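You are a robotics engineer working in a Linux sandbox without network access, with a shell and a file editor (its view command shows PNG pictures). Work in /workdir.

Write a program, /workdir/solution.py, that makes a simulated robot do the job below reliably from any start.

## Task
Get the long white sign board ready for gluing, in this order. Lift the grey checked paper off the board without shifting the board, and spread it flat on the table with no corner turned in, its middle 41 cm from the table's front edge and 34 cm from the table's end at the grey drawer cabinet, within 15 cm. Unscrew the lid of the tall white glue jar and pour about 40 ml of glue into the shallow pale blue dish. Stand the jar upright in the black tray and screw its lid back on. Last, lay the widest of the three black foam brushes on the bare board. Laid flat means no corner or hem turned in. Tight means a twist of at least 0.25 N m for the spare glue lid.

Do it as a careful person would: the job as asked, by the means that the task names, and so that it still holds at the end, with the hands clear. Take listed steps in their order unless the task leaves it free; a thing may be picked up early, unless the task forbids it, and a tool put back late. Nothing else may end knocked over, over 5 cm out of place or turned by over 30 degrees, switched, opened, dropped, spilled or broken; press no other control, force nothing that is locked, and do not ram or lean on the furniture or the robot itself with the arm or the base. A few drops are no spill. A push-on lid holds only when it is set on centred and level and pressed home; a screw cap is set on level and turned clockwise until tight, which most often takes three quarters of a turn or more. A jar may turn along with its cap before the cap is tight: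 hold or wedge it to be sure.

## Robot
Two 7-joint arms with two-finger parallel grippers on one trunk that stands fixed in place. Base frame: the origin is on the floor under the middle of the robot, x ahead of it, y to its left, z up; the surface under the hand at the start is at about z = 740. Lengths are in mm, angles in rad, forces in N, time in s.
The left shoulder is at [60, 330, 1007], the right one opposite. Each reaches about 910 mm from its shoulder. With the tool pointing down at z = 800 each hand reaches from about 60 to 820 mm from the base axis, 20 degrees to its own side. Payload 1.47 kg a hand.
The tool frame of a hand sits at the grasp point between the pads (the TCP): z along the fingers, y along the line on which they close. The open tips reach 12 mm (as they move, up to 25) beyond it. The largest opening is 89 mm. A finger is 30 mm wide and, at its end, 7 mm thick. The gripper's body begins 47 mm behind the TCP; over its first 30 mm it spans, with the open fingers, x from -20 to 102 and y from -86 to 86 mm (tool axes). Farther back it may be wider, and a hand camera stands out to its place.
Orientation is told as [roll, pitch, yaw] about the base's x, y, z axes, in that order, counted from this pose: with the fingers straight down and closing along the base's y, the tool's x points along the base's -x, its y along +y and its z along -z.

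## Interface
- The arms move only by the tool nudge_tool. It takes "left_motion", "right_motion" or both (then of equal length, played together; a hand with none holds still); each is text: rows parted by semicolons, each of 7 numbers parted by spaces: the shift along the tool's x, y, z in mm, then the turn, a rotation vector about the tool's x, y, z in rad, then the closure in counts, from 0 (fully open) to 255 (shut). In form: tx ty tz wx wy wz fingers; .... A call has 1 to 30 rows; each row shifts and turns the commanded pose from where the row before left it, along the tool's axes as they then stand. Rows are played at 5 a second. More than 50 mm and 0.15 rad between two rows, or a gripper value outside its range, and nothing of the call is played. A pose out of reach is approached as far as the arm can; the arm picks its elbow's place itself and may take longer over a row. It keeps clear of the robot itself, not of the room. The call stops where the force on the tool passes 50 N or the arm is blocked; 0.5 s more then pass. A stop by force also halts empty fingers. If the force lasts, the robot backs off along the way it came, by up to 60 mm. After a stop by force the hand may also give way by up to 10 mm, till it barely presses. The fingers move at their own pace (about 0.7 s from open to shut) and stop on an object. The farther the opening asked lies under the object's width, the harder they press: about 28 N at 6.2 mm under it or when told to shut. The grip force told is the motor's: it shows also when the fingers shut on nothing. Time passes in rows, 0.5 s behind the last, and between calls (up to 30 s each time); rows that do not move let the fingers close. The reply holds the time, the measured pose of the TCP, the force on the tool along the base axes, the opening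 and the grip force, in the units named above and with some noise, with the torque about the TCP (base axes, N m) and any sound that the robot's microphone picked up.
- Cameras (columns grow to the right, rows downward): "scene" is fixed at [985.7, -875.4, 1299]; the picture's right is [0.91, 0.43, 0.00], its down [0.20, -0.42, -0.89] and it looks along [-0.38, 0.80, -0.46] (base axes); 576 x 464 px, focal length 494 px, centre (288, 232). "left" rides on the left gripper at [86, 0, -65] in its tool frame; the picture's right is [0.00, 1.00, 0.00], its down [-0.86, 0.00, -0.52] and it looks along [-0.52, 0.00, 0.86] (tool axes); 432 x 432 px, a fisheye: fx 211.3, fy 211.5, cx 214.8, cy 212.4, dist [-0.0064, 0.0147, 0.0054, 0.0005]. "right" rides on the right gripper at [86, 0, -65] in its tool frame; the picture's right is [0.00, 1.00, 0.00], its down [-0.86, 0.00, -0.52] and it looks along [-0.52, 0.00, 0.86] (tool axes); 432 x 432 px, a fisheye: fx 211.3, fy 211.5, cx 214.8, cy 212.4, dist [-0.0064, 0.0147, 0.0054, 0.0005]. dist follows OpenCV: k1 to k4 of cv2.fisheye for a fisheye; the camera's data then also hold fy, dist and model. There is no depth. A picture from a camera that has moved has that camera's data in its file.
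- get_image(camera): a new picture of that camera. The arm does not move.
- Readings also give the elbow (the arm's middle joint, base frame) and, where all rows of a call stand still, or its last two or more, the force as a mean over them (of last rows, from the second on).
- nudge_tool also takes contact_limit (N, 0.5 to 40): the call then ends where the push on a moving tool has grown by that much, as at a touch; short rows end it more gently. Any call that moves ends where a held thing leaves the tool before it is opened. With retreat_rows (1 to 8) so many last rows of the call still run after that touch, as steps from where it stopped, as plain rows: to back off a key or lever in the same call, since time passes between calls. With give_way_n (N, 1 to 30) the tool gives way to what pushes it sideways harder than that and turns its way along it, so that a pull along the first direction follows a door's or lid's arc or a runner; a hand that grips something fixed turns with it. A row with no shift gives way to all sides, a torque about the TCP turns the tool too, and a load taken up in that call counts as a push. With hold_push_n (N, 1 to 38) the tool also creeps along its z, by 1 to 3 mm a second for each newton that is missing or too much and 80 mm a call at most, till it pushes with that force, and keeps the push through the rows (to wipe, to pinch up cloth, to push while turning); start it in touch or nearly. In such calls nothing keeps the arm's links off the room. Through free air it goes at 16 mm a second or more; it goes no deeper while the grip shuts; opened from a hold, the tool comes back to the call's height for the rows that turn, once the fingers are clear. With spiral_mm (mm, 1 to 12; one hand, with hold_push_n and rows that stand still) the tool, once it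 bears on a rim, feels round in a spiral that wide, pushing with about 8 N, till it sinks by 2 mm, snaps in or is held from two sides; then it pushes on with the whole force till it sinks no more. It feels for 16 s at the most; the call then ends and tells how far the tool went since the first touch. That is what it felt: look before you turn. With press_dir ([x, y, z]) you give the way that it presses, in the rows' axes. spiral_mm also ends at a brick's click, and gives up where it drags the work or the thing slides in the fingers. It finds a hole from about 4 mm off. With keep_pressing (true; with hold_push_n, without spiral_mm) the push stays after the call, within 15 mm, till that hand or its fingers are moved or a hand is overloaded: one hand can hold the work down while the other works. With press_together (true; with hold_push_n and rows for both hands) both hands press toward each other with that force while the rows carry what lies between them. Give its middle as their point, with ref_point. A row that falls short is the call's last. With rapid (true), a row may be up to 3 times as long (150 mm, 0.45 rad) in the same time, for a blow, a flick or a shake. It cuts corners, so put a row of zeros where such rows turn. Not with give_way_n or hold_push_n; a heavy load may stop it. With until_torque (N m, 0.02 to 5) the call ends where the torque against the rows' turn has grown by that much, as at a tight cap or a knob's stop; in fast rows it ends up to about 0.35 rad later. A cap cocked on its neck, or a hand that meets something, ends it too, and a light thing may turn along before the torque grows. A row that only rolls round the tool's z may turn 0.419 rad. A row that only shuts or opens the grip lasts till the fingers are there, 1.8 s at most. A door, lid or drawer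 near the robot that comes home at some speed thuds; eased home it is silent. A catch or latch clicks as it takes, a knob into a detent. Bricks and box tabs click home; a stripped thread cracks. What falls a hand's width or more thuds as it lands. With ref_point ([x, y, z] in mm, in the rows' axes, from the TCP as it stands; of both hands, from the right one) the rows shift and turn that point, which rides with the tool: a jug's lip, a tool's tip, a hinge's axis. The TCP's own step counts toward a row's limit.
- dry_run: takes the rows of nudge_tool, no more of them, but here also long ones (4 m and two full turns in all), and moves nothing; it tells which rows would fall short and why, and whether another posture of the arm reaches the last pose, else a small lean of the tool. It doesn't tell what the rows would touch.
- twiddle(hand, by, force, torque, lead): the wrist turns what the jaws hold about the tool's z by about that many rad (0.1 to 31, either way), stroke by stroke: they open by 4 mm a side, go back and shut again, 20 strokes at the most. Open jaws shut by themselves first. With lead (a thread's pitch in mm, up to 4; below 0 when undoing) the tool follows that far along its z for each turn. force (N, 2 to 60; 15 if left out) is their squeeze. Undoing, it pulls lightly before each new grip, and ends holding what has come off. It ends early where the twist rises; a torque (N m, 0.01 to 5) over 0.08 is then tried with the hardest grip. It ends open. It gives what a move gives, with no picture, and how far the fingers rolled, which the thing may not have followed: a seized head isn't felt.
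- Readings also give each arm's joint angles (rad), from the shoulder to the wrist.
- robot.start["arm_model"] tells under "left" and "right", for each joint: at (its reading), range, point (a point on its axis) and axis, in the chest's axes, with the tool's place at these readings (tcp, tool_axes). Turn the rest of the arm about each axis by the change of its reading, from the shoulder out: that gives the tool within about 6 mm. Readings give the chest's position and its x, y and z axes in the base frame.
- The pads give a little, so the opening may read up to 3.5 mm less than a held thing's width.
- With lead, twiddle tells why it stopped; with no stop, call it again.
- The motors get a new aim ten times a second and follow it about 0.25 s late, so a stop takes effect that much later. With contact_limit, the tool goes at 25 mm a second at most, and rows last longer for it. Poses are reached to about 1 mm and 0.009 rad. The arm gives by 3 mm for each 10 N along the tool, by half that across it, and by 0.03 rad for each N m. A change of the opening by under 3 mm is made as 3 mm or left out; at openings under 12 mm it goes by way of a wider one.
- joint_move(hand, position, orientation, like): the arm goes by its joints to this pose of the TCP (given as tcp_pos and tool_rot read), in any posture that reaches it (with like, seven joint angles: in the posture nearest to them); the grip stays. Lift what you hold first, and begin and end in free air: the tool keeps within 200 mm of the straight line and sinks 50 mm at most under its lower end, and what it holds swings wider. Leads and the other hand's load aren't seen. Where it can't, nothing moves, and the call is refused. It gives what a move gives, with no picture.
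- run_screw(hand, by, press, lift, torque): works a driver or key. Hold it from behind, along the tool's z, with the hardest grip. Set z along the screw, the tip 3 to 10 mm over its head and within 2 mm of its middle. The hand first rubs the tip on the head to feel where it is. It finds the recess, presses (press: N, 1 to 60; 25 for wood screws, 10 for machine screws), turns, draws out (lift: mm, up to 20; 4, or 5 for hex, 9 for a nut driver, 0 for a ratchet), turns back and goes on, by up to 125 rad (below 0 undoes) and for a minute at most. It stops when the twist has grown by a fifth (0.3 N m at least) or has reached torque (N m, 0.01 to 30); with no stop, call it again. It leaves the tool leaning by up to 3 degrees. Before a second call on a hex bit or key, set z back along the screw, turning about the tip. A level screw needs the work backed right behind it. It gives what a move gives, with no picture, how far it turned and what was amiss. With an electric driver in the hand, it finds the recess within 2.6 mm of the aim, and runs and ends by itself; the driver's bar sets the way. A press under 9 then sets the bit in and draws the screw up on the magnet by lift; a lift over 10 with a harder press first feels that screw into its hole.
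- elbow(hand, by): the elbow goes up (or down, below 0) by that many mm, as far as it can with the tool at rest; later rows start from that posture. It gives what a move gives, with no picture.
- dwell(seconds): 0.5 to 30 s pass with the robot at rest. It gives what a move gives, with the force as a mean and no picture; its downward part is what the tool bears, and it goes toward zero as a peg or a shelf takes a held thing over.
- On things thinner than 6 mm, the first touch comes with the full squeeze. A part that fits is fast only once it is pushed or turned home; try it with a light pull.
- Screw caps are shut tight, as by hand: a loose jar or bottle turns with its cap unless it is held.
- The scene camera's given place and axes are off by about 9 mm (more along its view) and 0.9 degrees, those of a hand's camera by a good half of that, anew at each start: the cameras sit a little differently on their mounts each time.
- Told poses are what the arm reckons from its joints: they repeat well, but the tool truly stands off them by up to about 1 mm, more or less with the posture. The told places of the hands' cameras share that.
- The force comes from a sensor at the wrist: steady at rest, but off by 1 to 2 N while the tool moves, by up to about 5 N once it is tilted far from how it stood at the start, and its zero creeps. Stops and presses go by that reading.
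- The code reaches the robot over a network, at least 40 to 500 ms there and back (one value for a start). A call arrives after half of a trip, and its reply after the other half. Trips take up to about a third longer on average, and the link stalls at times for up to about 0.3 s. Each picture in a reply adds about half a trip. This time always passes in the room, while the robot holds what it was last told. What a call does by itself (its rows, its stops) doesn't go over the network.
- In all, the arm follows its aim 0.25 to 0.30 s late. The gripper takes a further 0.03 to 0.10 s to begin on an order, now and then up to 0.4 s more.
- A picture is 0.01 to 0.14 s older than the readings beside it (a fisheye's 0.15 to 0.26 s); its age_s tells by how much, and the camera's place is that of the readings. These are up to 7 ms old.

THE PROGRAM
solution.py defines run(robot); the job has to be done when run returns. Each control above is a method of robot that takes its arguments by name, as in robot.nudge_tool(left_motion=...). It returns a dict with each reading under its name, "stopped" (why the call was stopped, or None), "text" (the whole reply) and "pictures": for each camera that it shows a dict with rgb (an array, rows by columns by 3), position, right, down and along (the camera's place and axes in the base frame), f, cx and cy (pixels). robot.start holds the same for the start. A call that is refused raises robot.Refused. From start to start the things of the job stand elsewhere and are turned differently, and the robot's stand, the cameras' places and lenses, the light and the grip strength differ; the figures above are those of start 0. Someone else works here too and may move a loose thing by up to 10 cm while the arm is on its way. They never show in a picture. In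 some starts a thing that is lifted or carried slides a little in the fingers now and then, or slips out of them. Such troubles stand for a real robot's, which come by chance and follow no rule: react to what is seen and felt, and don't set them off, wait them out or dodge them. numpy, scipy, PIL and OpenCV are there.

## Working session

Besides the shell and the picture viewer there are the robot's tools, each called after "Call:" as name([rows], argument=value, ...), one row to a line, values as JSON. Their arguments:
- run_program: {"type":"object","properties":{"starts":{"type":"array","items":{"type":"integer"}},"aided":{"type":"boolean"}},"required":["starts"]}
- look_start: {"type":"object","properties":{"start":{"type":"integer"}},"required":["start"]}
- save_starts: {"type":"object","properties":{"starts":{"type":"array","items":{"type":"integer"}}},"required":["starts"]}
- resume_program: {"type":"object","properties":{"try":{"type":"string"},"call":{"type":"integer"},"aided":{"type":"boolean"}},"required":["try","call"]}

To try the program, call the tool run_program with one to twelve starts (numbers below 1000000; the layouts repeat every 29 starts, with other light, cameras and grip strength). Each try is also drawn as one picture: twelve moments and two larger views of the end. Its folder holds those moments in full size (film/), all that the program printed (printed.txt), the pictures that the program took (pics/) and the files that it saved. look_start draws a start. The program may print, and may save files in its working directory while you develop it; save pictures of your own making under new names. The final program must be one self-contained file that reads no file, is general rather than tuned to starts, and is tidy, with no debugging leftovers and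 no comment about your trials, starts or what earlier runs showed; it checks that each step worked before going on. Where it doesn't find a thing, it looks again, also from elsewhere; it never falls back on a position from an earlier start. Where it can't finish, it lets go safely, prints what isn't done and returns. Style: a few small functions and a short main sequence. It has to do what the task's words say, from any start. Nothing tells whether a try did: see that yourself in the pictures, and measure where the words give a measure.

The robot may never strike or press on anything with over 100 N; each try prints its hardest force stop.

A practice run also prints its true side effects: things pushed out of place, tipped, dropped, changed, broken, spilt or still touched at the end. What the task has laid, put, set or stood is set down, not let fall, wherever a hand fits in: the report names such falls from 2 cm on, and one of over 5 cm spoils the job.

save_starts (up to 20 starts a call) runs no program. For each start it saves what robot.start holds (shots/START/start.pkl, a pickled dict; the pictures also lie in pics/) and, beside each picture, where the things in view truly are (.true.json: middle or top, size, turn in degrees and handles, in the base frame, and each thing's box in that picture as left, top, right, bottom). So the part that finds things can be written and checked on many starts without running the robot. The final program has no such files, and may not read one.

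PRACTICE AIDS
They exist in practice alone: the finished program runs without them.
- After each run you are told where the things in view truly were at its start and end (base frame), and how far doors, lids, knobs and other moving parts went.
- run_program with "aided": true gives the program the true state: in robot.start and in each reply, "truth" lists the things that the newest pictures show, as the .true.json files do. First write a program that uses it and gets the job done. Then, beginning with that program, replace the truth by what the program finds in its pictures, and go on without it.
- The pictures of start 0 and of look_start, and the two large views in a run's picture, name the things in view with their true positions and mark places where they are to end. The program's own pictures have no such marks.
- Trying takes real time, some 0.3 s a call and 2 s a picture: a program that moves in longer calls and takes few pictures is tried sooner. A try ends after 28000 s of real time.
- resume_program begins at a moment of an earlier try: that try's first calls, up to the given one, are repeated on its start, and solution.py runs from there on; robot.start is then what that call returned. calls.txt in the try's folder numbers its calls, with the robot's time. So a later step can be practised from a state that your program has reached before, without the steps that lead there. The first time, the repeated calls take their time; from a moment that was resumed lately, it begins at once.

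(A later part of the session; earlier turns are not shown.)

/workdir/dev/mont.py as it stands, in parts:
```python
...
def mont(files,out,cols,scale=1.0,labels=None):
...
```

View /workdir/v/a.png

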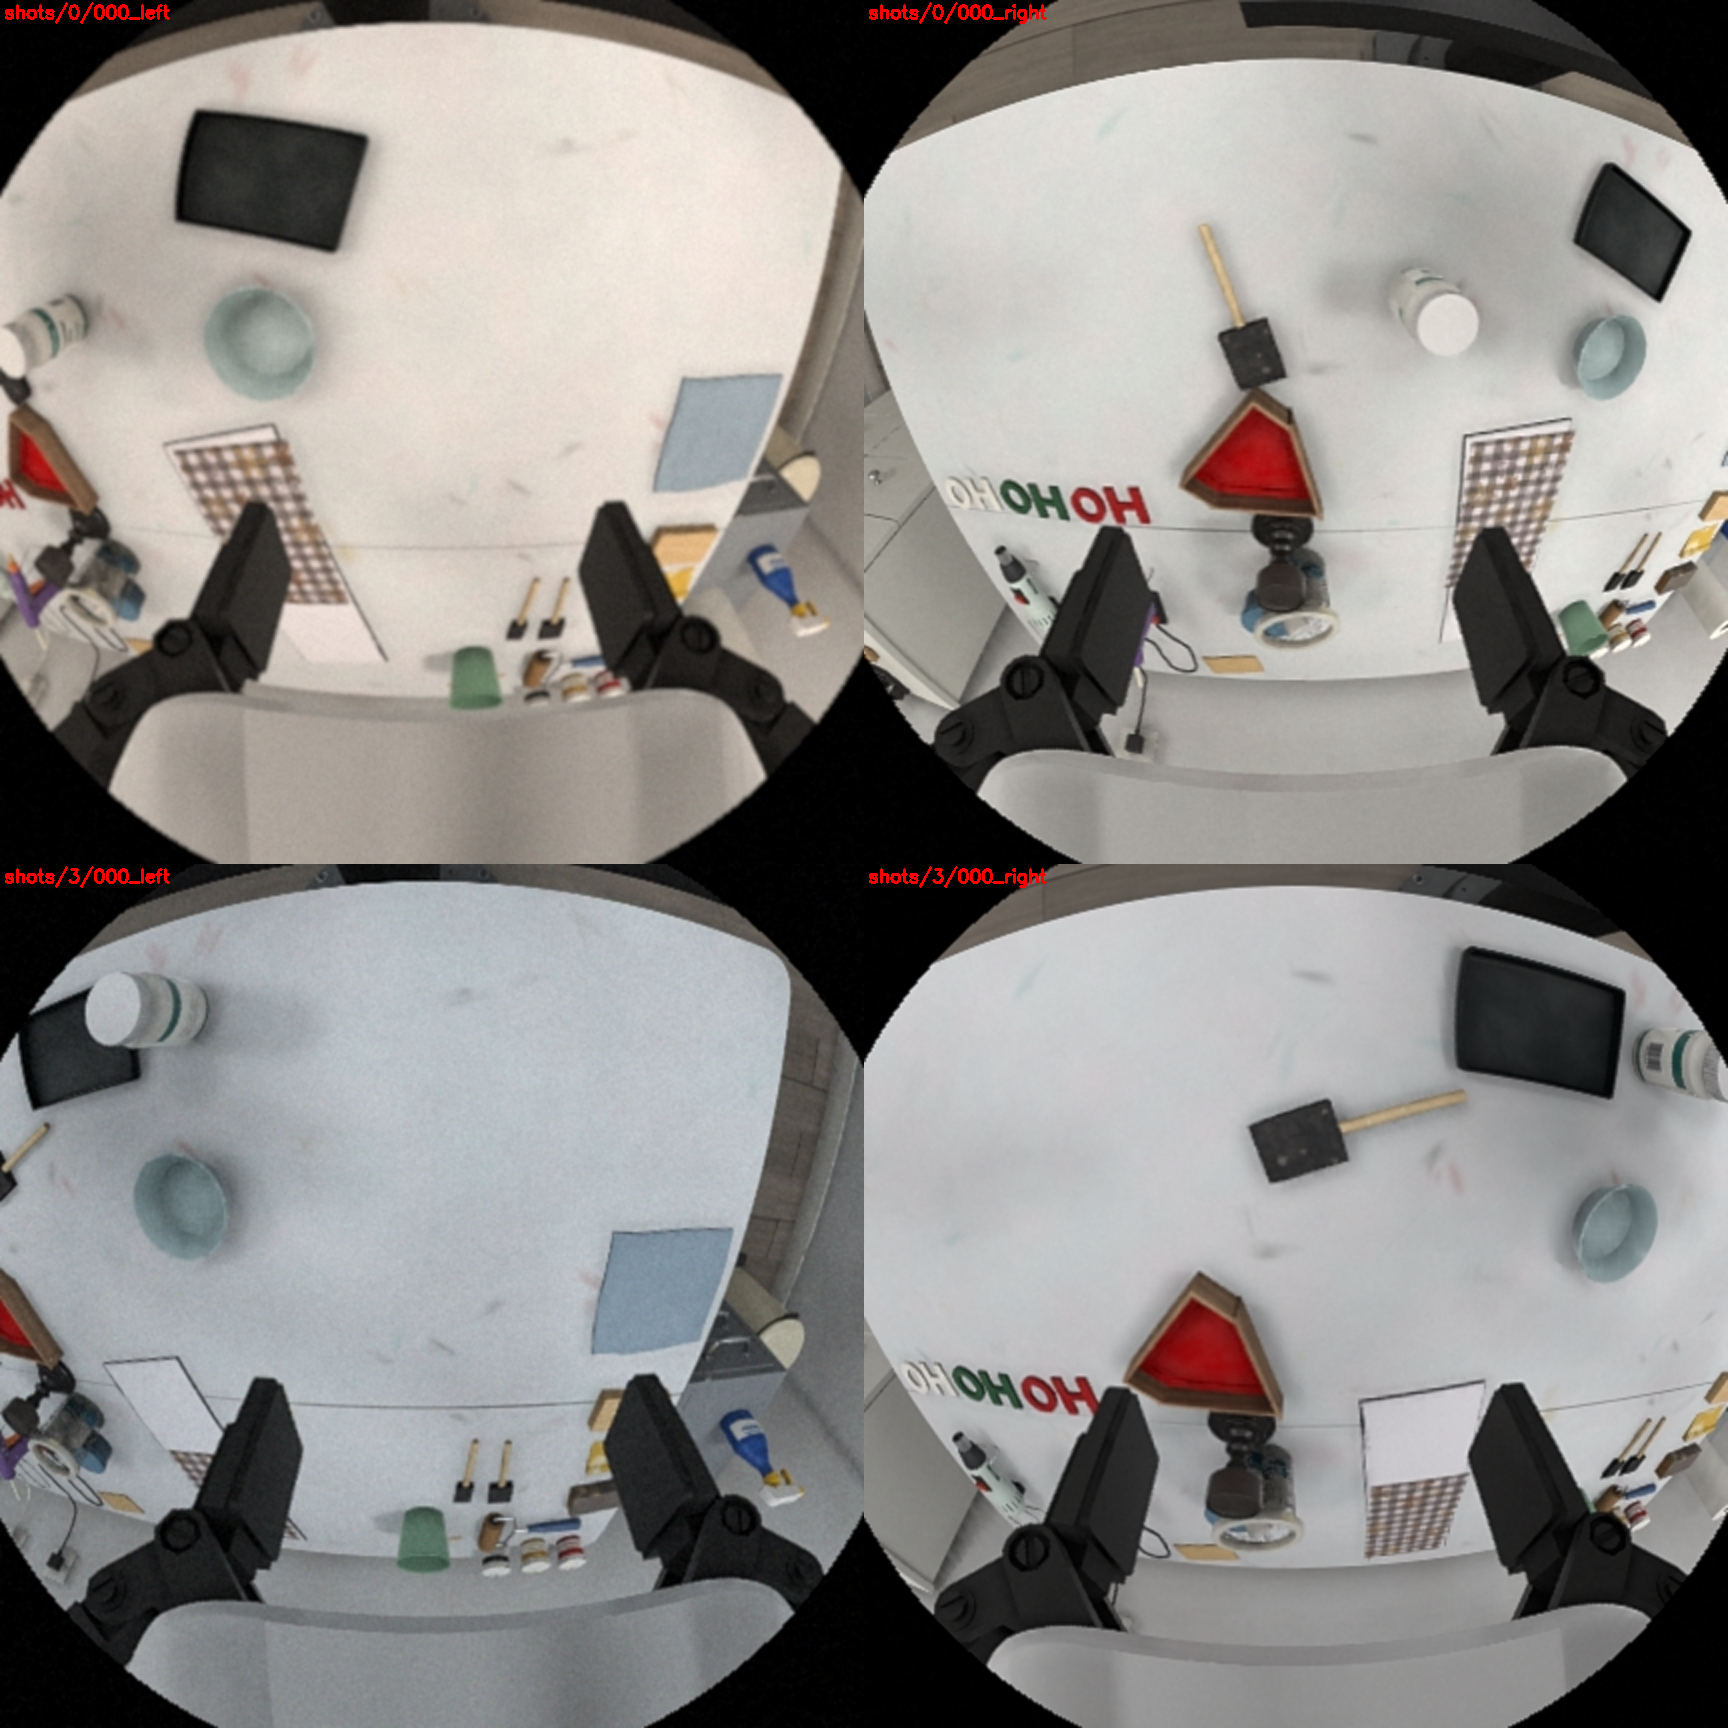

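Call:
look_start(start=3)

```text
time_s: 0.0
left_tcp_pos: [457.0, 72.4, 1026.2]
left_tool_rot: [0.0, 0.0, -0.002]
left_ft_force: [0.0, 0.0, 0.0]
left_moment: [0.0, 0.0, 0.0]
left_width: 88.9
left_gripper_force: 0.1
left_joint angles: [0.506, -0.019, 0.068, 1.892, 0.002, 1.269, -2.567]
left_elbow: [99.0, 304.0, 1301.1]
right_tcp_pos: [442.3, -463.7, 1009.7]
right_tool_rot: [0.0, 0.0, 0.0]
right_ft_force: [0.0, 0.0, 0.0]
right_moment: [0.0, 0.0, 0.0]
right_width: 88.9
right_gripper_force: 0.2
right_joint angles: [-1.321, -0.391, 0.857, 2.161, 0.305, 1.258, 2.541]
right_elbow: [78.8, -242.9, 1291.0]
chest position: [0.1, 0.1, 1007.1]
chest axes: [[1.0, -0.0002, 0.0], [0.0002, 1.0, 0.0], [0.0, 0.0, 1.0]]
pictures: runs/003_start3/pics/000_scene.png, runs/003_start3/pics/000_right.png, runs/003_start3/pics/000_left.png
```

```bash
cd /workdir; cat > solution.py <<'E'
import numpy as np, time
def show(tag,r):
    print('==',tag, {k:(list(v.keys()) if k=='pictures' else None) for k,v in r.items() if k=='pictures'}, list(r.keys()))
    print(r.get('text'))
def run(robot):
    print([m for m in dir(robot) if not m.startswith('_')])
    print(robot.start.keys())
    t=time.time()
    r=robot.nudge_tool(left_motion="0 0 20 0 0 0 0; 0 0 20 0 0 0 0"); show('nudge',r); print('wall',time.time()-t)
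    t=time.time()
    r=robot.get_image(camera='left'); show('img',r); print('wall',time.time()-t)
    for i in range(4):
        r=robot.dwell(seconds=2); print(r['time_s'],r['left_ft_force'],r['left_moment'],r['right_ft_force'],r['right_moment'])
    show('dwell',r)
    r=robot.dry_run(left_motion="-600 0 200 0 0 0 0"); show('dry',r)
    r=robot.dry_run(left_motion="-100 0 100 0 0 0 0"); show('dry',r)
    r=robot.joint_move(hand='left',position=[500,200,950],orientation=[0,-0.5,0]); show('jm',r)
    for i in range(4):
        r=robot.dwell(seconds=5); print(r['time_s'],r['left_ft_force'],r['left_moment'],r['right_ft_force'],r['right_moment'])
    r=robot.nudge_tool(left_motion="0 0 0 0 0 0 255; 0 0 0 0 0 0 255; 0 0 0 0 0 0 255; 0 0 0 0 0 0 255"); show('nudge',r)
    for c in (230,200,150,100,50,0):
        r=robot.nudge_tool(left_motion="0 0 0 0 0 0 %d"%c); print(c,r['left_width'],r['left_tcp_pos'],r['time_s'])
E
```

```text
(no output)
```

Call:
run_program(starts=[0], aided=true)

```text
start 0: the program ran to its end; ended at 50 s after 20 calls; force stops 0; side effects: none; picture: runs/004_start0/film.png
truly, at the start (base frame, mm): long gingham paper middle [736.0, -119.0, 745.0], its own corners [[588.0, -60.0, 745.0], [605.0, -209.0, 745.0], [884.0, -177.0, 745.0], [867.0, -28.0, 745.0]], 100% lying open; left of the table top [635.0, 170.0, 740.0], turned -90.0 degrees; spare glue jar middle [439.0, -299.0, 788.0], turned 153.0 degrees; glue dish middle [480.0, -60.0, 757.0], turned -90.0 degrees; black drip tray top [342.0, -46.0, 743.0], turned -18.0 degrees; wide foam brush middle [422.0, -481.0, 746.0], turned 18.0 degrees; long sign board middle [822.0, -104.0, 742.0], turned -80.0 degrees; spare glue lid middle [439.0, -299.0, 832.0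], turned 153.0 degrees; black drip tray middle [342.0, -48.0, 748.0], turned -18.0 degrees; wide foam brush head middle [497.0, -457.0, 747.0]; house-shaped wooden box middle [643.0, -439.0, 758.0], turned -130.0 degrees; red house plaque middle [639.0, -443.0, 749.0], turned -130.0 degrees; black candle holder middle [737.0, -430.0, 799.0], turned -90.0 degrees; masking tape roll middle [818.0, -412.0, 849.0], turned -55.0 degrees; blue rag middle [589.0, 416.0, 743.0], its own corners [[507.0, 486.0, 743.0], [519.0, 339.0, 743.0], [665.0, 347.0, 746.0], [654.0, 494.0, 743.0]], 100% lying open
truly, at the end (base frame, mm): long gingham paper middle [736.0, -119.0, 745.0], its own corners [[588.0, -60.0, 745.0], [605.0, -209.0, 745.0], [884.0, -177.0, 745.0], [867.0, -28.0, 745.0]], 100% lying open; left of the table top [635.0, 170.0, 740.0], turned -90.0 degrees; spare glue jar middle [439.0, -299.0, 788.0], turned 153.0 degrees; glue dish middle [480.0, -60.0, 757.0], turned -90.0 degrees; black drip tray top [342.0, -46.0, 743.0], turned -18.0 degrees; wide foam brush middle [422.0, -481.0, 746.0], turned 18.0 degrees; long sign board middle [822.0, -104.0, 742.0], turned -80.0 degrees; spare glue lid middle [439.0, -299.0, 832.0], turned 153.0 degrees; blue rag middle [589.0, 416.0, 743.0], its own corners [[507.0, 486.0, 743.0], [519.0, 339.0, 743.0], [665.0, 347.0, 746.0], [654.0, 494.0, 743.0]], 100% lying open; wide foam brush head middle [497.0, -457.0, 747.0]; black drip tray middle [342.0, -48.0, 748.0], turned -18.0 degrees; house-shaped wooden box middle [643.0, -439.0, 758.0], turned -130.0 degrees; red house plaque middle [639.0, -443.0, 749.0], turned -130.0 degrees; pine shelf block middle [762.0, 425.0, 749.0], turned -94.0 degrees; black candle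 holder middle [737.0, -430.0, 799.0], turned -90.0 degrees; narrow foam brush middle [863.0, 221.0, 746.0], turned -4.0 degrees
os: [499.6, 199.9, 950.5]
left_tool_rot: [-0.002, -0.497, -0.004]
left_ft_force: [0.3, -0.3, 0.3]
left_moment: [0.01, 0.05, 0.02]
left_width: 88.8
left_gripper_force: 0.0
left_joint angles: [0.719, -0.295, -0.412, 2.541, -0.602, 0.456, -2.361]
left_elbow: [44.1, 371.0, 1300.8]
right_tcp_pos: [437.0, -410.9, 1071.1]
right_tool_rot: [-0.002, 0.0, 0.002]
right_ft_force: [0.3, -0.4, -0.1]
right_moment: [0.06, 0.05, 0.0]
right_width: 88.8
right_gripper_force: 0.1
right_joint angles: [-1.19, -0.482, 0.77, 2.051, 0.33, 1.456, 2.62]
right_elbow: [56.0, -220.8, 1283.9]
chest position: [0.3, 0.0, 1007.0]
chest axes: [[1.0, 0.0001, -0.0001], [-0.0001, 1.0, 0.0001], [0.0001, -0.0001, 1.0]]
21.7 [0.3, -0.1, 0.4] [0.0, 0.06, 0.01] [0.3, -0.1, 0.0] [0.02, 0.05, 0.0]
27.5 [0.4, -0.1, 0.3] [-0.01, 0.06, 0.01] [0.2, 0.0, 0.0] [0.0, 0.03, 0.0]
33.4 [0.2, -0.2, 0.4] [0.0, 0.05, 0.02] [0.2, -0.1, 0.2] [0.01, 0.03, 0.0]
39.3 [0.2, -0.2, 0.3] [0.0, 0.03, 0.01] [0.2, -0.3, 0.0] [0.05, 0.03, 0.0]
== nudge {'pictures': []} ['stopped', 'text', 'time_s', 'left_tcp_pos', 'left_tool_rot', 'left_ft_force', 'left_mean force', 'left_moment', 'left_width', 'left_gripper_force', 'left_joint angles', 'left_elbow', 'right_tcp_pos', 'right_tool_rot', 'right_ft_force', 'right_mean force', 'right_moment', 'right_width', 'right_gripper_force', 'right_joint angles', 'right_elbow', "left joints allow a turn about the tool's z of", 'chest position', 'chest axes', 'truth', 'pictures']
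time_s: 41.6
left_tcp_pos: [499.7, 200.0, 950.4]
left_tool_rot: [-0.002, -0.497, -0.002]
left_ft_force: [0.2, -0.1, 0.3]
left_mean force: [0.21, -0.18, 0.3]
left_moment: [-0.01, 0.04, 0.01]
left_width: 0.0
left_gripper_force: 22.4
left_joint angles: [0.719, -0.293, -0.412, 2.539, -0.6, 0.456, -2.361]
left_elbow: [45.0, 371.0, 1301.0]
right_tcp_pos: [436.8, -411.0, 1071.1]
right_tool_rot: [-0.002, 0.0, 0.0]
right_ft_force: [0.4, -0.2, 0.1]
right_mean force: [0.26, -0.19, 0.04]
right_moment: [0.04, 0.06, 0.0]
right_width: 88.8
right_gripper_force: 0.1
right_joint angles: [-1.19, -0.482, 0.77, 2.051, 0.33, 1.456, 2.62]
right_elbow: [56.0, -220.8, 1283.9]
left joints allow a turn about the tool's z of: [1.047, -6.283]
chest position: [0.2, 0.1, 1007.0]
chest axes: [[1.0, 0.0, 0.0], [0.0, 1.0, 0.0], [0.0, 0.0, 1.0]]
230 9.9 [499.8, 200.0, 950.4] 42.9
200 18.9 [499.8, 200.0, 950.4] 44.3
150 36.8 [499.8, 200.0, 950.4] 45.6
100 54.1 [499.7, 200.0, 950.4] 47.0
50 72.0 [499.7, 200.0, 950.4] 48.2
0 88.8 [499.7, 200.0, 950.4] 49.5
```

```bash
cd /workdir; ls -R runs | tail -60
```

```text
runs:
003_start3
004_start0

runs/003_start3:
pics

runs/003_start3/pics:
000_left.json
000_left.png
000_right.json
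000_right.png
000_scene.json
000_scene.png

runs/004_start0:
calls.txt
film
film.png
pics
printed.txt
solution.py

runs/004_start0/film:
00_0s.png
01_7s.png
02_13s.png
03_13s.png
04_22s.png
05_28s.png
06_33s.png
07_39s.png
08_44s.png
09_44s.png
10_50s.png
11_50s.png

runs/004_start0/pics:
000_left.json
000_left.png
000_right.json
000_right.png
000_scene.json
000_scene.png
002_left.json
002_left.png
```

```bash
cd /workdir; cat runs/004_start0/printed.txt | grep -v '^right_\|^chest' | head -90; cat runs/004_start0/calls.txt
```

```text
['Refused', 'start']
dict_keys(['stopped', 'text', 'time_s', 'left_tcp_pos', 'left_tool_rot', 'left_ft_force', 'left_moment', 'left_width', 'left_gripper_force', 'left_joint angles', 'left_elbow', 'right_tcp_pos', 'right_tool_rot', 'right_ft_force', 'right_moment', 'right_width', 'right_gripper_force', 'right_joint angles', 'right_elbow', 'chest position', 'chest axes', 'truth', 'pictures', 'arm_model'])
== nudge {'pictures': []} ['stopped', 'text', 'time_s', 'left_tcp_pos', 'left_tool_rot', 'left_ft_force', 'left_moment', 'left_width', 'left_gripper_force', 'left_joint angles', 'left_elbow', 'right_tcp_pos', 'right_tool_rot', 'right_ft_force', 'right_moment', 'right_width', 'right_gripper_force', 'right_joint angles', 'right_elbow', "left joints allow a turn about the tool's z of", 'chest position', 'chest axes', 'truth', 'pictures']
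time_s: 1.2
left_tcp_pos: [455.3, 85.8, 975.8]
left_tool_rot: [0.0, 0.0, 0.0]
left_ft_force: [0.1, 0.4, 0.3]
left_moment: [-0.06, 0.02, 0.0]
left_width: 88.8
left_gripper_force: 0.0
left_joint angles: [0.497, -0.021, 0.056, 2.039, 0.002, 1.124, -2.59]
left_elbow: [99.1, 305.2, 1301.0]
left joints allow a turn about the tool's z of: [0.349, -5.585]
wall 1.0802206993103027
== img {'pictures': ['left']} ['stopped', 'text', 'taken', 'truth', 'pictures']
taken
wall 1.309478521347046
4.6 [0.2, 0.3, 0.3] [-0.04, 0.03, 0.0] [-0.3, 0.0, 0.1] [0.01, -0.04, 0.0]
7.4 [0.3, 0.3, 0.2] [-0.04, 0.04, 0.0] [-0.2, -0.1, 0.0] [0.01, -0.04, 0.0]
10.4 [0.2, 0.3, 0.2] [-0.04, 0.04, 0.01] [-0.1, -0.2, 0.1] [0.02, -0.01, 0.0]
13.3 [0.2, 0.2, 0.0] [-0.03, 0.03, 0.0] [-0.1, -0.2, 0.1] [0.03, -0.01, 0.0]
== dwell {'pictures': []} ['stopped', 'text', 'time_s', 'left_tcp_pos', 'left_tool_rot', 'left_ft_force', 'left_mean force', 'left_moment', 'left_width', 'left_gripper_force', 'left_joint angles', 'left_elbow', 'right_tcp_pos', 'right_tool_rot', 'right_ft_force', 'right_mean force', 'right_moment', 'right_width', 'right_gripper_force', 'right_joint angles', 'right_elbow', 'chest position', 'chest axes', 'truth', 'pictures']
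time_s: 13.3
left_tcp_pos: [455.3, 85.8, 976.0]
left_tool_rot: [0.0, 0.0, 0.0]
left_ft_force: [0.2, 0.2, 0.0]
left_mean force: [0.24, 0.36, 0.16]
left_moment: [-0.03, 0.03, 0.0]
left_width: 88.8
left_gripper_force: 0.1
left_joint angles: [0.497, -0.021, 0.056, 2.039, 0.002, 1.124, -2.59]
left_elbow: [99.1, 305.2, 1301.0]
== dry {'pictures': []} ['stopped', 'text', 'left hand would fall short', 'truth', 'pictures']
left hand would fall short: row 1 (row 1: the arm is stretched; short by 342.0 mm and 0.0 rad; no clear posture reaches the last pose from here)
== dry {'pictures': []} ['stopped', 'text', 'every row is in reach', 'truth', 'pictures']
every row is in reach
== jm {'pictures': []} ['stopped', 'text', 'time_s', 'left_tcp_pos', 'left_tool_rot', 'left_ft_force', 'left_moment', 'left_width', 'left_gripper_force', 'left_joint angles', 'left_elbow', 'right_tcp_pos', 'right_tool_rot', 'right_ft_force', 'right_moment', 'right_width', 'right_gripper_force', 'right_joint angles', 'right_elbow', 'chest position', 'chest axes', 'truth', 'pictures']
time_s: 15.8
left_tcp_pos: [499.6, 199.9, 950.5]
left_tool_rot: [-0.002, -0.497, -0.004]
left_ft_force: [0.3, -0.3, 0.3]
left_moment: [0.01, 0.05, 0.02]
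left_width: 88.8
left_gripper_force: 0.0
left_joint angles: [0.719, -0.295, -0.412, 2.541, -0.602, 0.456, -2.361]
left_elbow: [44.1, 371.0, 1300.8]
21.7 [0.3, -0.1, 0.4] [0.0, 0.06, 0.01] [0.3, -0.1, 0.0] [0.02, 0.05, 0.0]
27.5 [0.4, -0.1, 0.3] [-0.01, 0.06, 0.01] [0.2, 0.0, 0.0] [0.0, 0.03, 0.0]
33.4 [0.2, -0.2, 0.4] [0.0, 0.05, 0.02] [0.2, -0.1, 0.2] [0.01, 0.03, 0.0]
39.3 [0.2, -0.2, 0.3] [0.0, 0.03, 0.01] [0.2, -0.3, 0.0] [0.05, 0.03, 0.0]
== nudge {'pictures': []} ['stopped', 'text', 'time_s', 'left_tcp_pos', 'left_tool_rot', 'left_ft_force', 'left_mean force', 'left_moment', 'left_width', 'left_gripper_force', 'left_joint angles', 'left_elbow', 'right_tcp_pos', 'right_tool_rot', 'right_ft_force', 'right_mean force', 'right_moment', 'right_width', 'right_gripper_force', 'right_joint angles', 'right_elbow', "left joints allow a turn about the tool's z of", 'chest position', 'chest axes', 'truth', 'pictures']
time_s: 41.6
left_tcp_pos: [499.7, 200.0, 950.4]
left_tool_rot: [-0.002, -0.497, -0.002]
left_ft_force: [0.2, -0.1, 0.3]
left_mean force: [0.21, -0.18, 0.3]
left_moment: [-0.01, 0.04, 0.01]
left_width: 0.0
left_gripper_force: 22.4
left_joint angles: [0.719, -0.293, -0.412, 2.539, -0.6, 0.456, -2.361]
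left_elbow: [45.0, 371.0, 1301.0]
left joints allow a turn about the tool's z of: [1.047, -6.283]
230 9.9 [499.8, 200.0, 950.4] 42.9
200 18.9 [499.8, 200.0, 950.4] 44.3
150 36.8 [499.8, 200.0, 950.4] 45.6
100 54.1 [499.7, 200.0, 950.4] 47.0
50 72.0 [499.7, 200.0, 950.4] 48.2
0 88.8 [499.7, 200.0, 950.4] 49.5
1 1.2 s nudge_tool
2 1.6 s get_image
3 4.6 s dwell
4 7.4 s dwell
5 10.4 s dwell
6 13.3 s dwell
7 13.6 s dry_run
8 14.0 s dry_run
9 15.8 s joint_move
10 21.7 s dwell
11 27.5 s dwell
12 33.4 s dwell
13 39.3 s dwell
14 41.6 s nudge_tool
15 42.9 s nudge_tool
16 44.3 s nudge_tool
17 45.6 s nudge_tool
18 47.0 s nudge_tool
19 48.2 s nudge_tool
20 49.5 s nudge_tool
```

View /workdir/runs/004_start0/film.png

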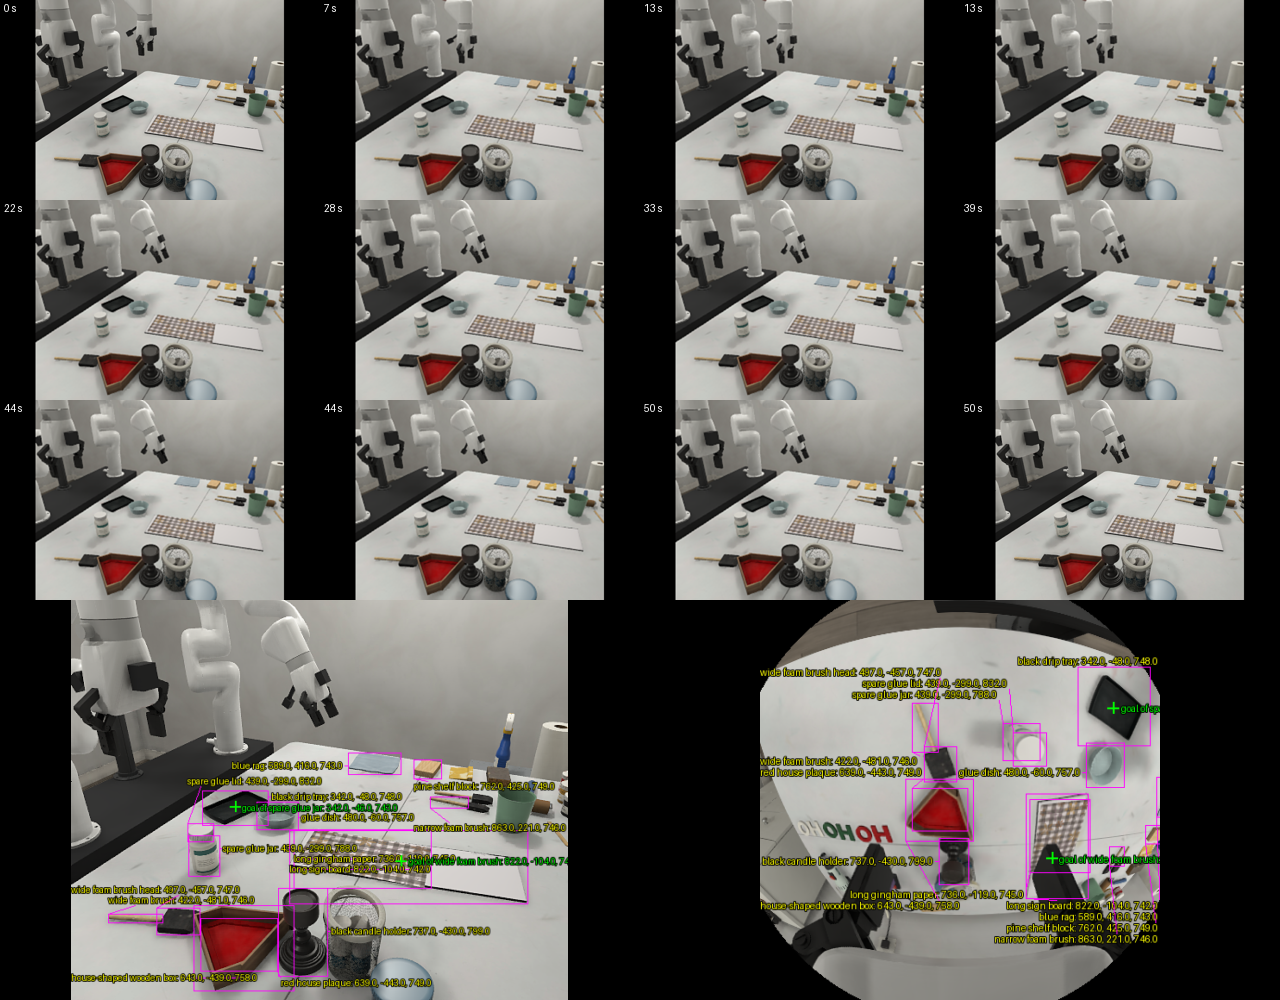

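```bash
cd /workdir; cat > dev/geo.py <<'E'
import numpy as np, cv2, json, pickle
from scipy.spatial.transform import Rotation as Rot
DOWN=np.diag([-1.,1.,-1.])
def project(cam,P):
    P=np.asarray(P,float)-np.asarray(cam['position'])
    x,y,z=P@np.asarray(cam['right']),P@np.asarray(cam['down']),P@np.asarray(cam['along'])
    if 'dist' in cam:
        r=np.maximum(np.hypot(x,y),1e-9); t=np.arctan2(r,z); k=cam['dist']
        s=t*(1+k[0]*t**2+k[1]*t**4+k[2]*t**6+k[3]*t**8)/r
        return np.stack([cam['cx']+cam['f']*s*x,cam['cy']+cam['fy']*s*y],-1)
    z=np.maximum(z,1e-6)
    return np.stack([cam['cx']+cam['f']*x/z,cam['cy']+cam['f']*y/z],-1)
def ortho(cam,x0,x1,y0,y1,z,res):
    # picture: up=+x, left=+y
    xs=np.arange(x1,x0,-res); ys=np.arange(y1,y0,-res)
    X,Y=np.meshgrid(xs,ys,indexing='ij')
    uv=project(cam,np.stack([X,Y,np.full_like(X,z)],-1)).astype(np.float32)
    return cv2.remap(cam['rgb'],uv[...,0],uv[...,1],cv2.INTER_LINEAR)
def loadcam(path):
    c=json.load(open(path.replace('.png','.json')))
    c={k:(np.array(v) if isinstance(v,list) else v) for k,v in c.items()}
    c['rgb']=cv2.imread(path)[...,::-1].copy(); return c
def start(s): return pickle.load(open(f'/workdir/shots/{s}/start.pkl','rb'))
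def truth(s):
    T={}
    for c in ['scene','left','right']:
        for t in json.load(open(f'/workdir/shots/{s}/pics/000_{c}.true.json'))['things']:
            T[t['name']+('_top' if 'top' in t else '')]=t
    return T
E
cat > dev/lay.py <<'E'
from geo import *; from mont import mont
ims=[]
for s in range(29):
    T=truth(s); res=3.5
    im=np.full((int(1300/res),int(1500/res),3),255,np.uint8)
    def px(p): return (int((750-p[1])/res),int((1290-p[0])/res))
    def rect(t,col):
        c=np.array(t.get('centre',t.get('top'))[:2]); a=np.radians(t['yaw']); u=np.array([np.cos(a),np.sin(a)]); v=np.array([-u[1],u[0]])
        pts=[px(c+i*u*t['size'][0]/2+j*v*t['size'][1]/2) for i,j in [(1,1),(1,-1),(-1,-1),(-1,1)]]
        cv2.polylines(im,[np.array(pts)],True,col,1)
    g=T['left of the table_top']['top']; off=np.array([g[0]-635,g[1]-170])
    cv2.line(im,px([g[0]-410,g[1]+340]),px([g[0]-410,-750]),(150,150,150)); cv2.line(im,px([g[0]-410,g[1]+340]),px([1290,g[1]+340]),(150,150,150))
    rect(T['left of the table_top'],(0,200,0)); rect(T['long sign board'],(0,0,0)); rect(T['black drip tray'],(0,0,0)); rect(T['wide foam brush'],(0,120,200))
    cv2.polylines(im,[np.array([px(p) for p in T['long gingham paper']['corners']])],True,(200,0,200),1)
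    if 'wide foam brush head' in T: cv2.fillPoly(im,[np.array([px(p) for p in T['wide foam brush head']['corners']])],(0,0,0))
    cv2.circle(im,px(T['spare glue jar']['centre']),int(28/res),(0,0,255),-1); cv2.circle(im,px(T['glue dish']['centre']),int(52/res),(255,100,0),1)
    for p,r in [((643,-439),80),((737,-430),40),((818,-412),55),((589,416),75),((863,221),30),((960,130),42)]: cv2.circle(im,px(np.array(p)+off),int(r/res),(150,150,150),1)
    for y in (330,-330):
        cv2.circle(im,px([60,y]),int(63/res),(0,0,0),1); cv2.circle(im,px([60,y]),int(750/res),(220,220,220),1)
    cv2.rectangle(im,(0,0),(im.shape[1]-1,im.shape[0]-1),(0,0,0))
    ims.append(im)
mont(ims[:16],'/workdir/v/a.png',4,1,range(16)); mont(ims[16:],'/workdir/v/b.png',4,1,range(16,29))
for s in range(29):
    T=truth(s); b=T['long sign board']; a=np.radians(b['yaw']); u=np.array([np.cos(a),np.sin(a)]); v=np.array([-u[1],u[0]])
    C=np.array(T['long gingham paper']['own_corners'])[:,:2]-b['centre'][:2]
    if s<4: print(s,np.round(C@u),np.round(C@v))
E
cd dev; python3 lay.py
```

```text
0 [-84.  66.  83. -67.] [-223. -232.   48.   58.]
1 [-85.  65.  83. -67.] [-222. -231.   48.   57.]
2 [-85.  66.  83. -67.] [-222. -232.   48.   57.]
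3 [-85.  65.  82. -67.] [-222. -232.   48.   57.]
```

View /workdir/v/a.png

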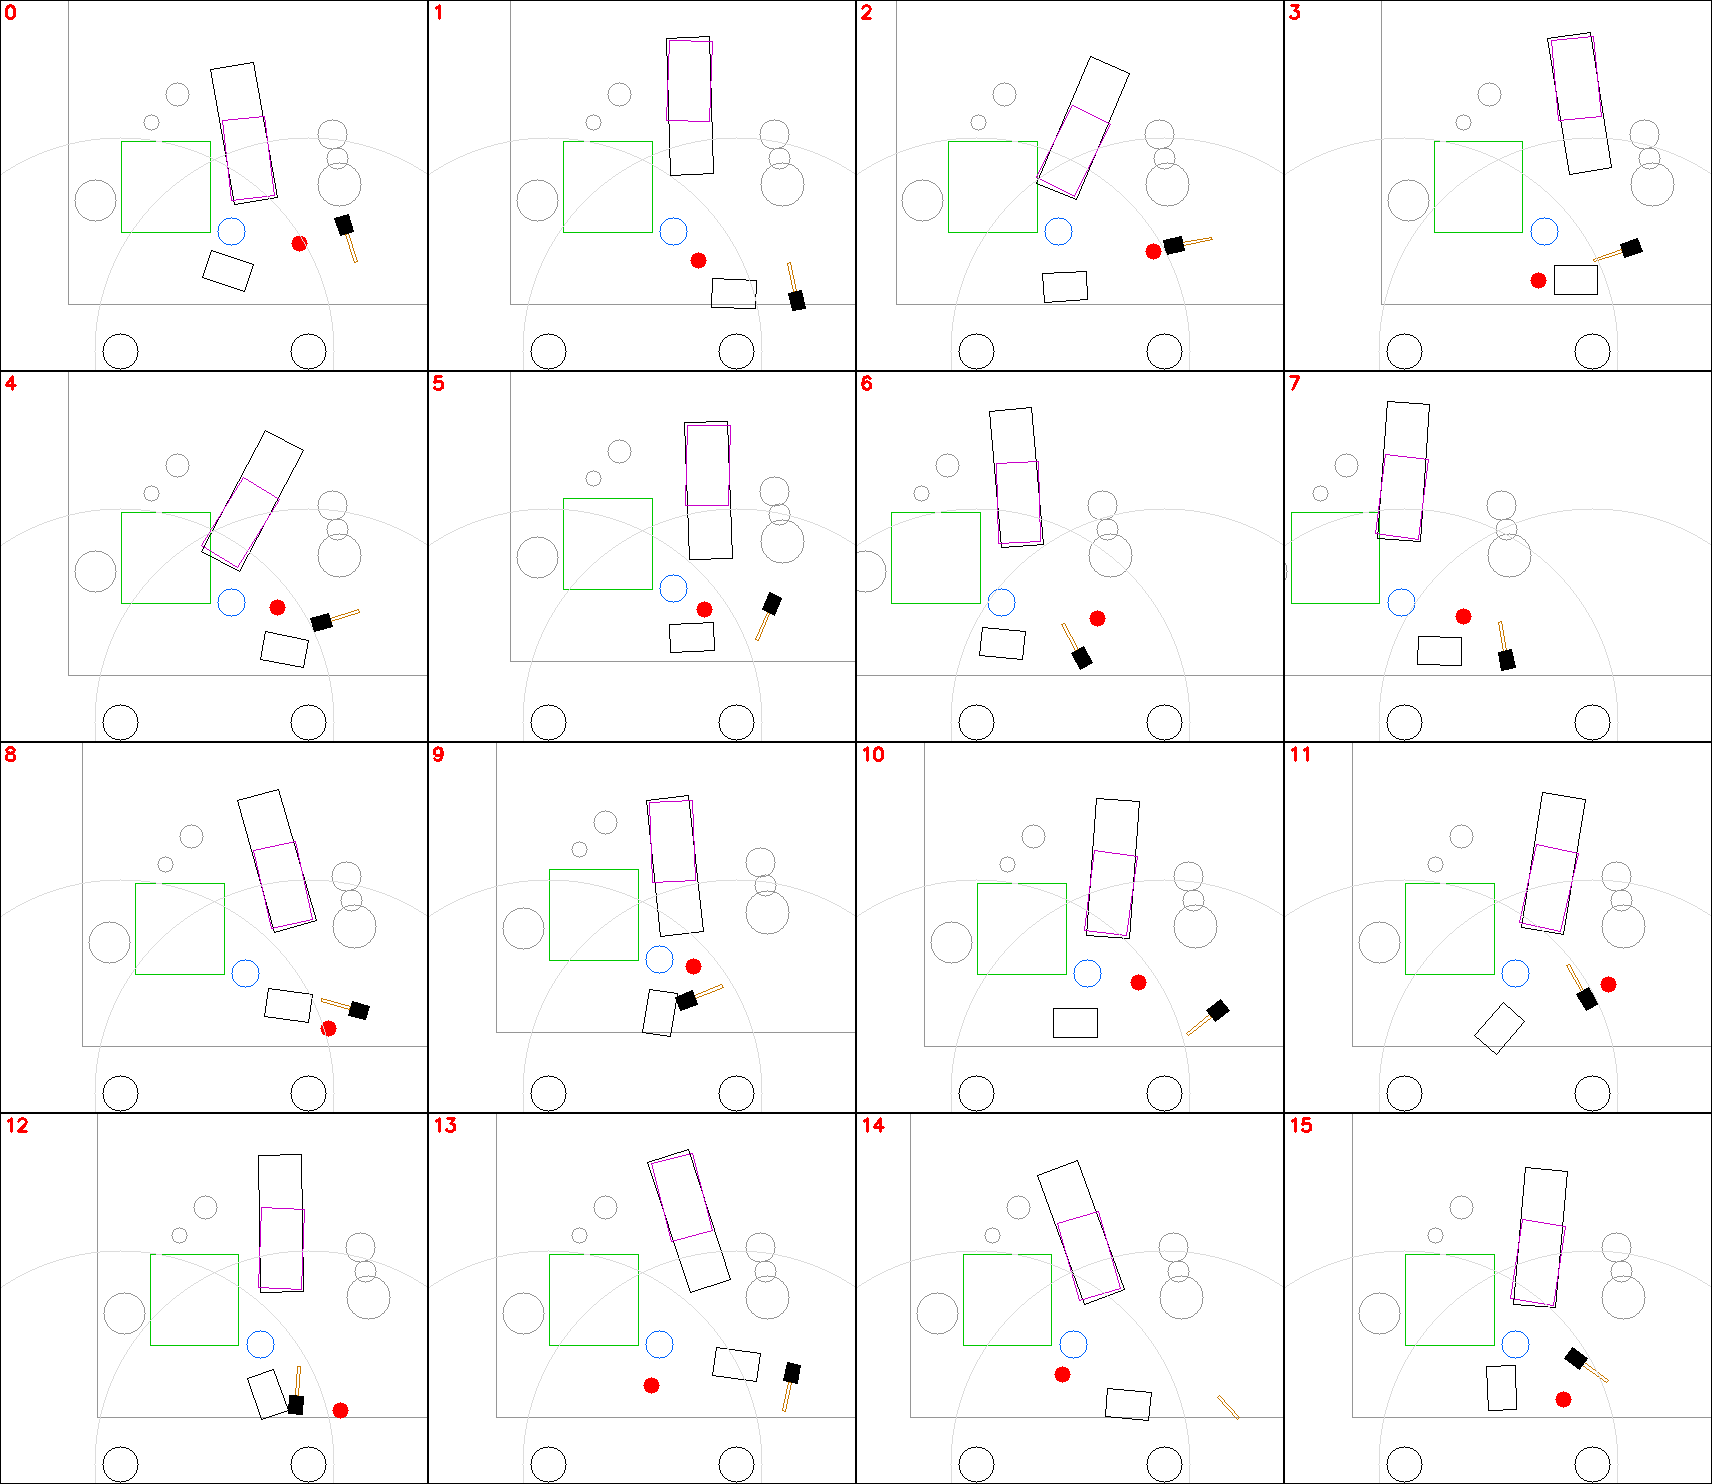

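View /workdir/v/b.png

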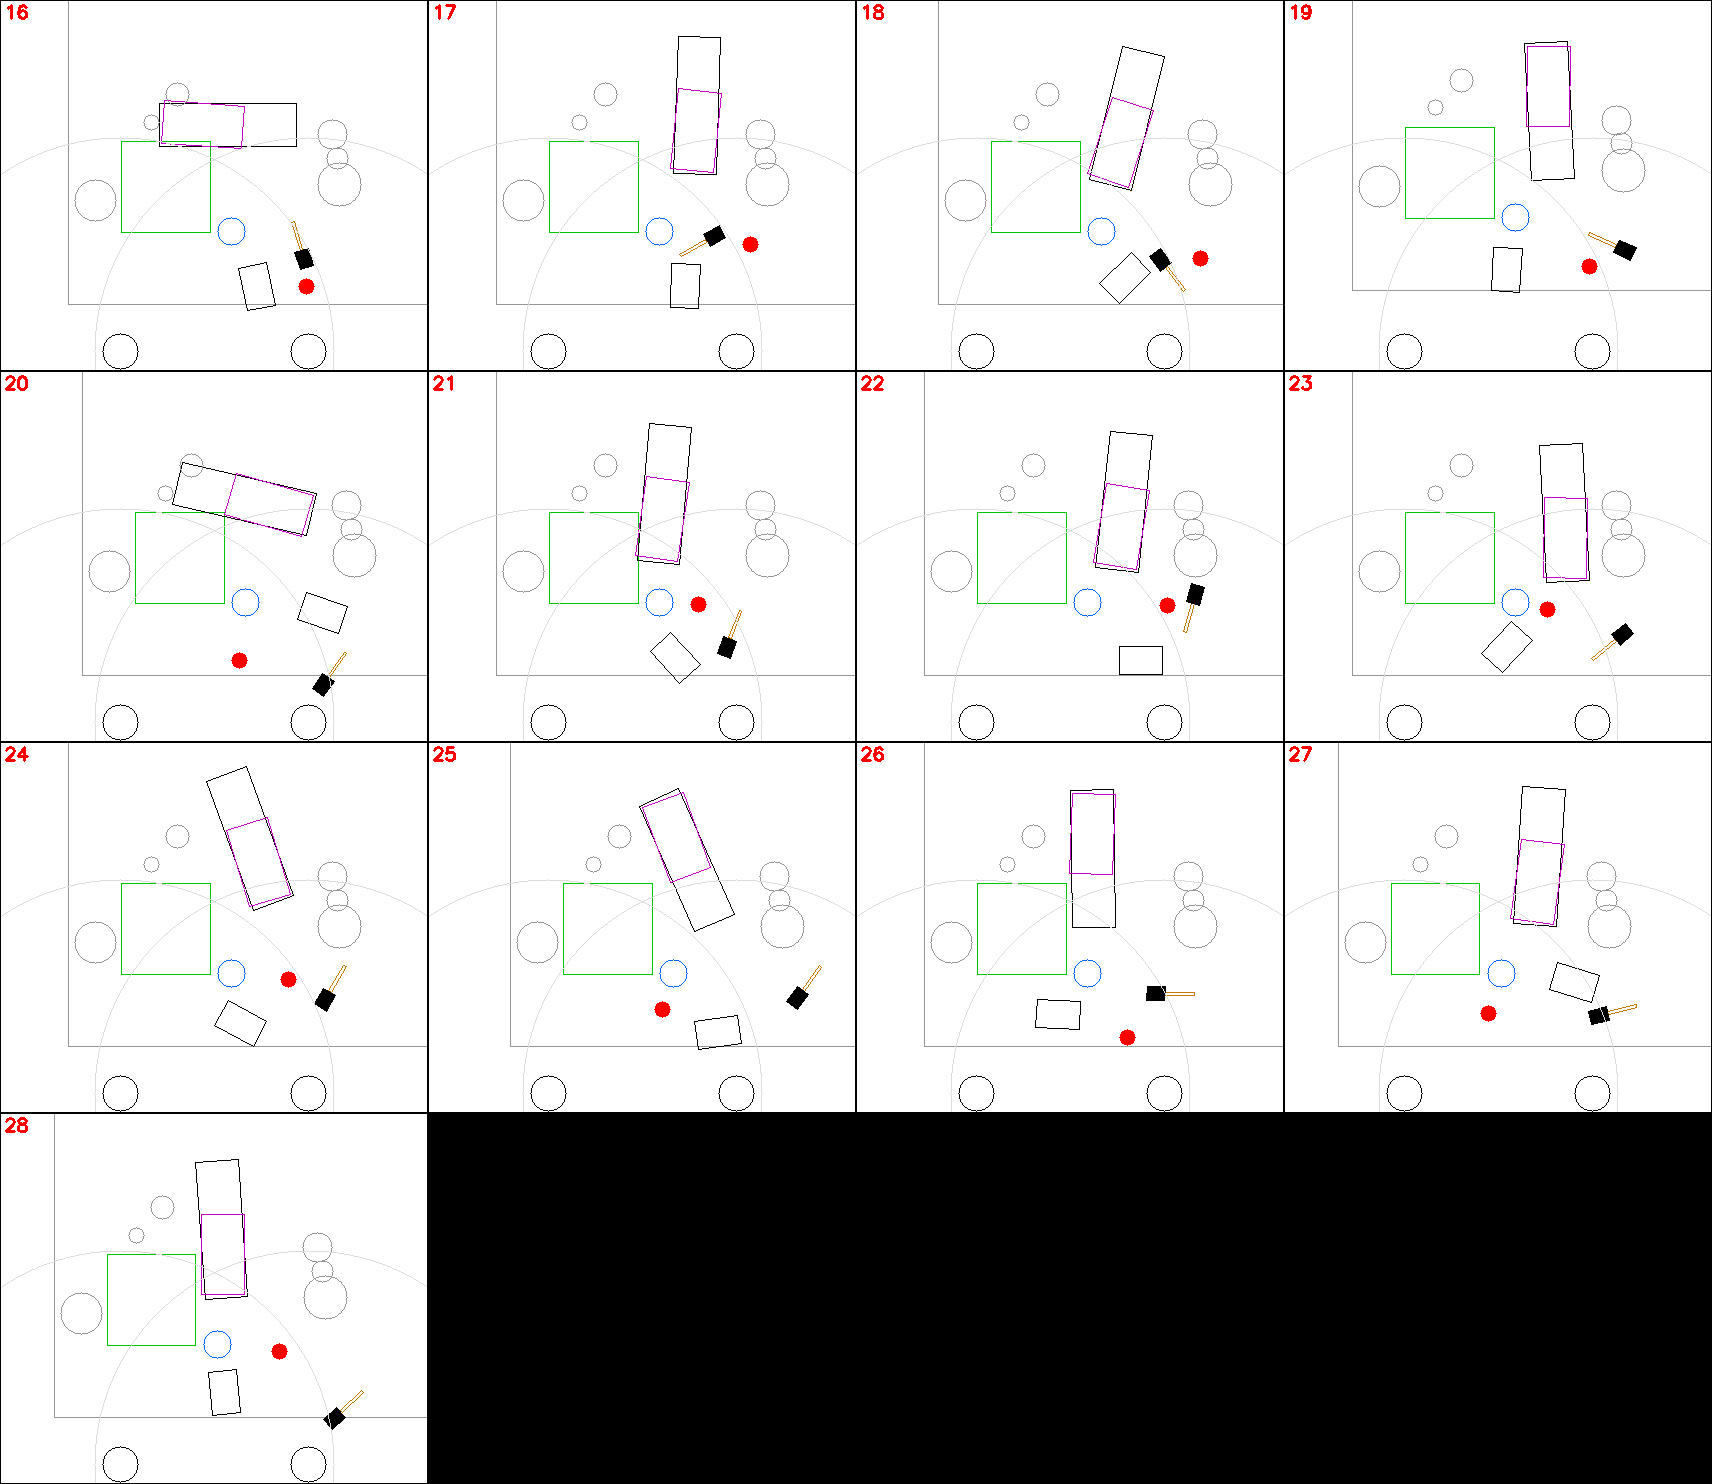

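```bash
cd /workdir/dev; cat > o.py <<'E'
from geo import *; from mont import mont
ims=[]
for s in (0,20):
  d=start(s)
  for c in ('left','right'):
    im=ortho(d['pictures'][c],100,1300,-1100,700,740,2.0)[...,::-1].copy()
    for x in range(100,1300,100): cv2.line(im,(0,(1300-x)//2),(12,(1300-x)//2),(0,0,255)); cv2.putText(im,str(x),(14,(1300-x)//2+4),0,0.4,(0,0,255))
    for y in range(-1100,700,100): cv2.line(im,((700-y)//2,590),((700-y)//2,600),(0,0,255)); cv2.putText(im,str(y),((700-y)//2-14,586),0,0.4,(0,0,255))
    ims.append(im)
mont(ims,'/workdir/v/a.png',2)
E
python3 o.py
```

```text
(no output)
```

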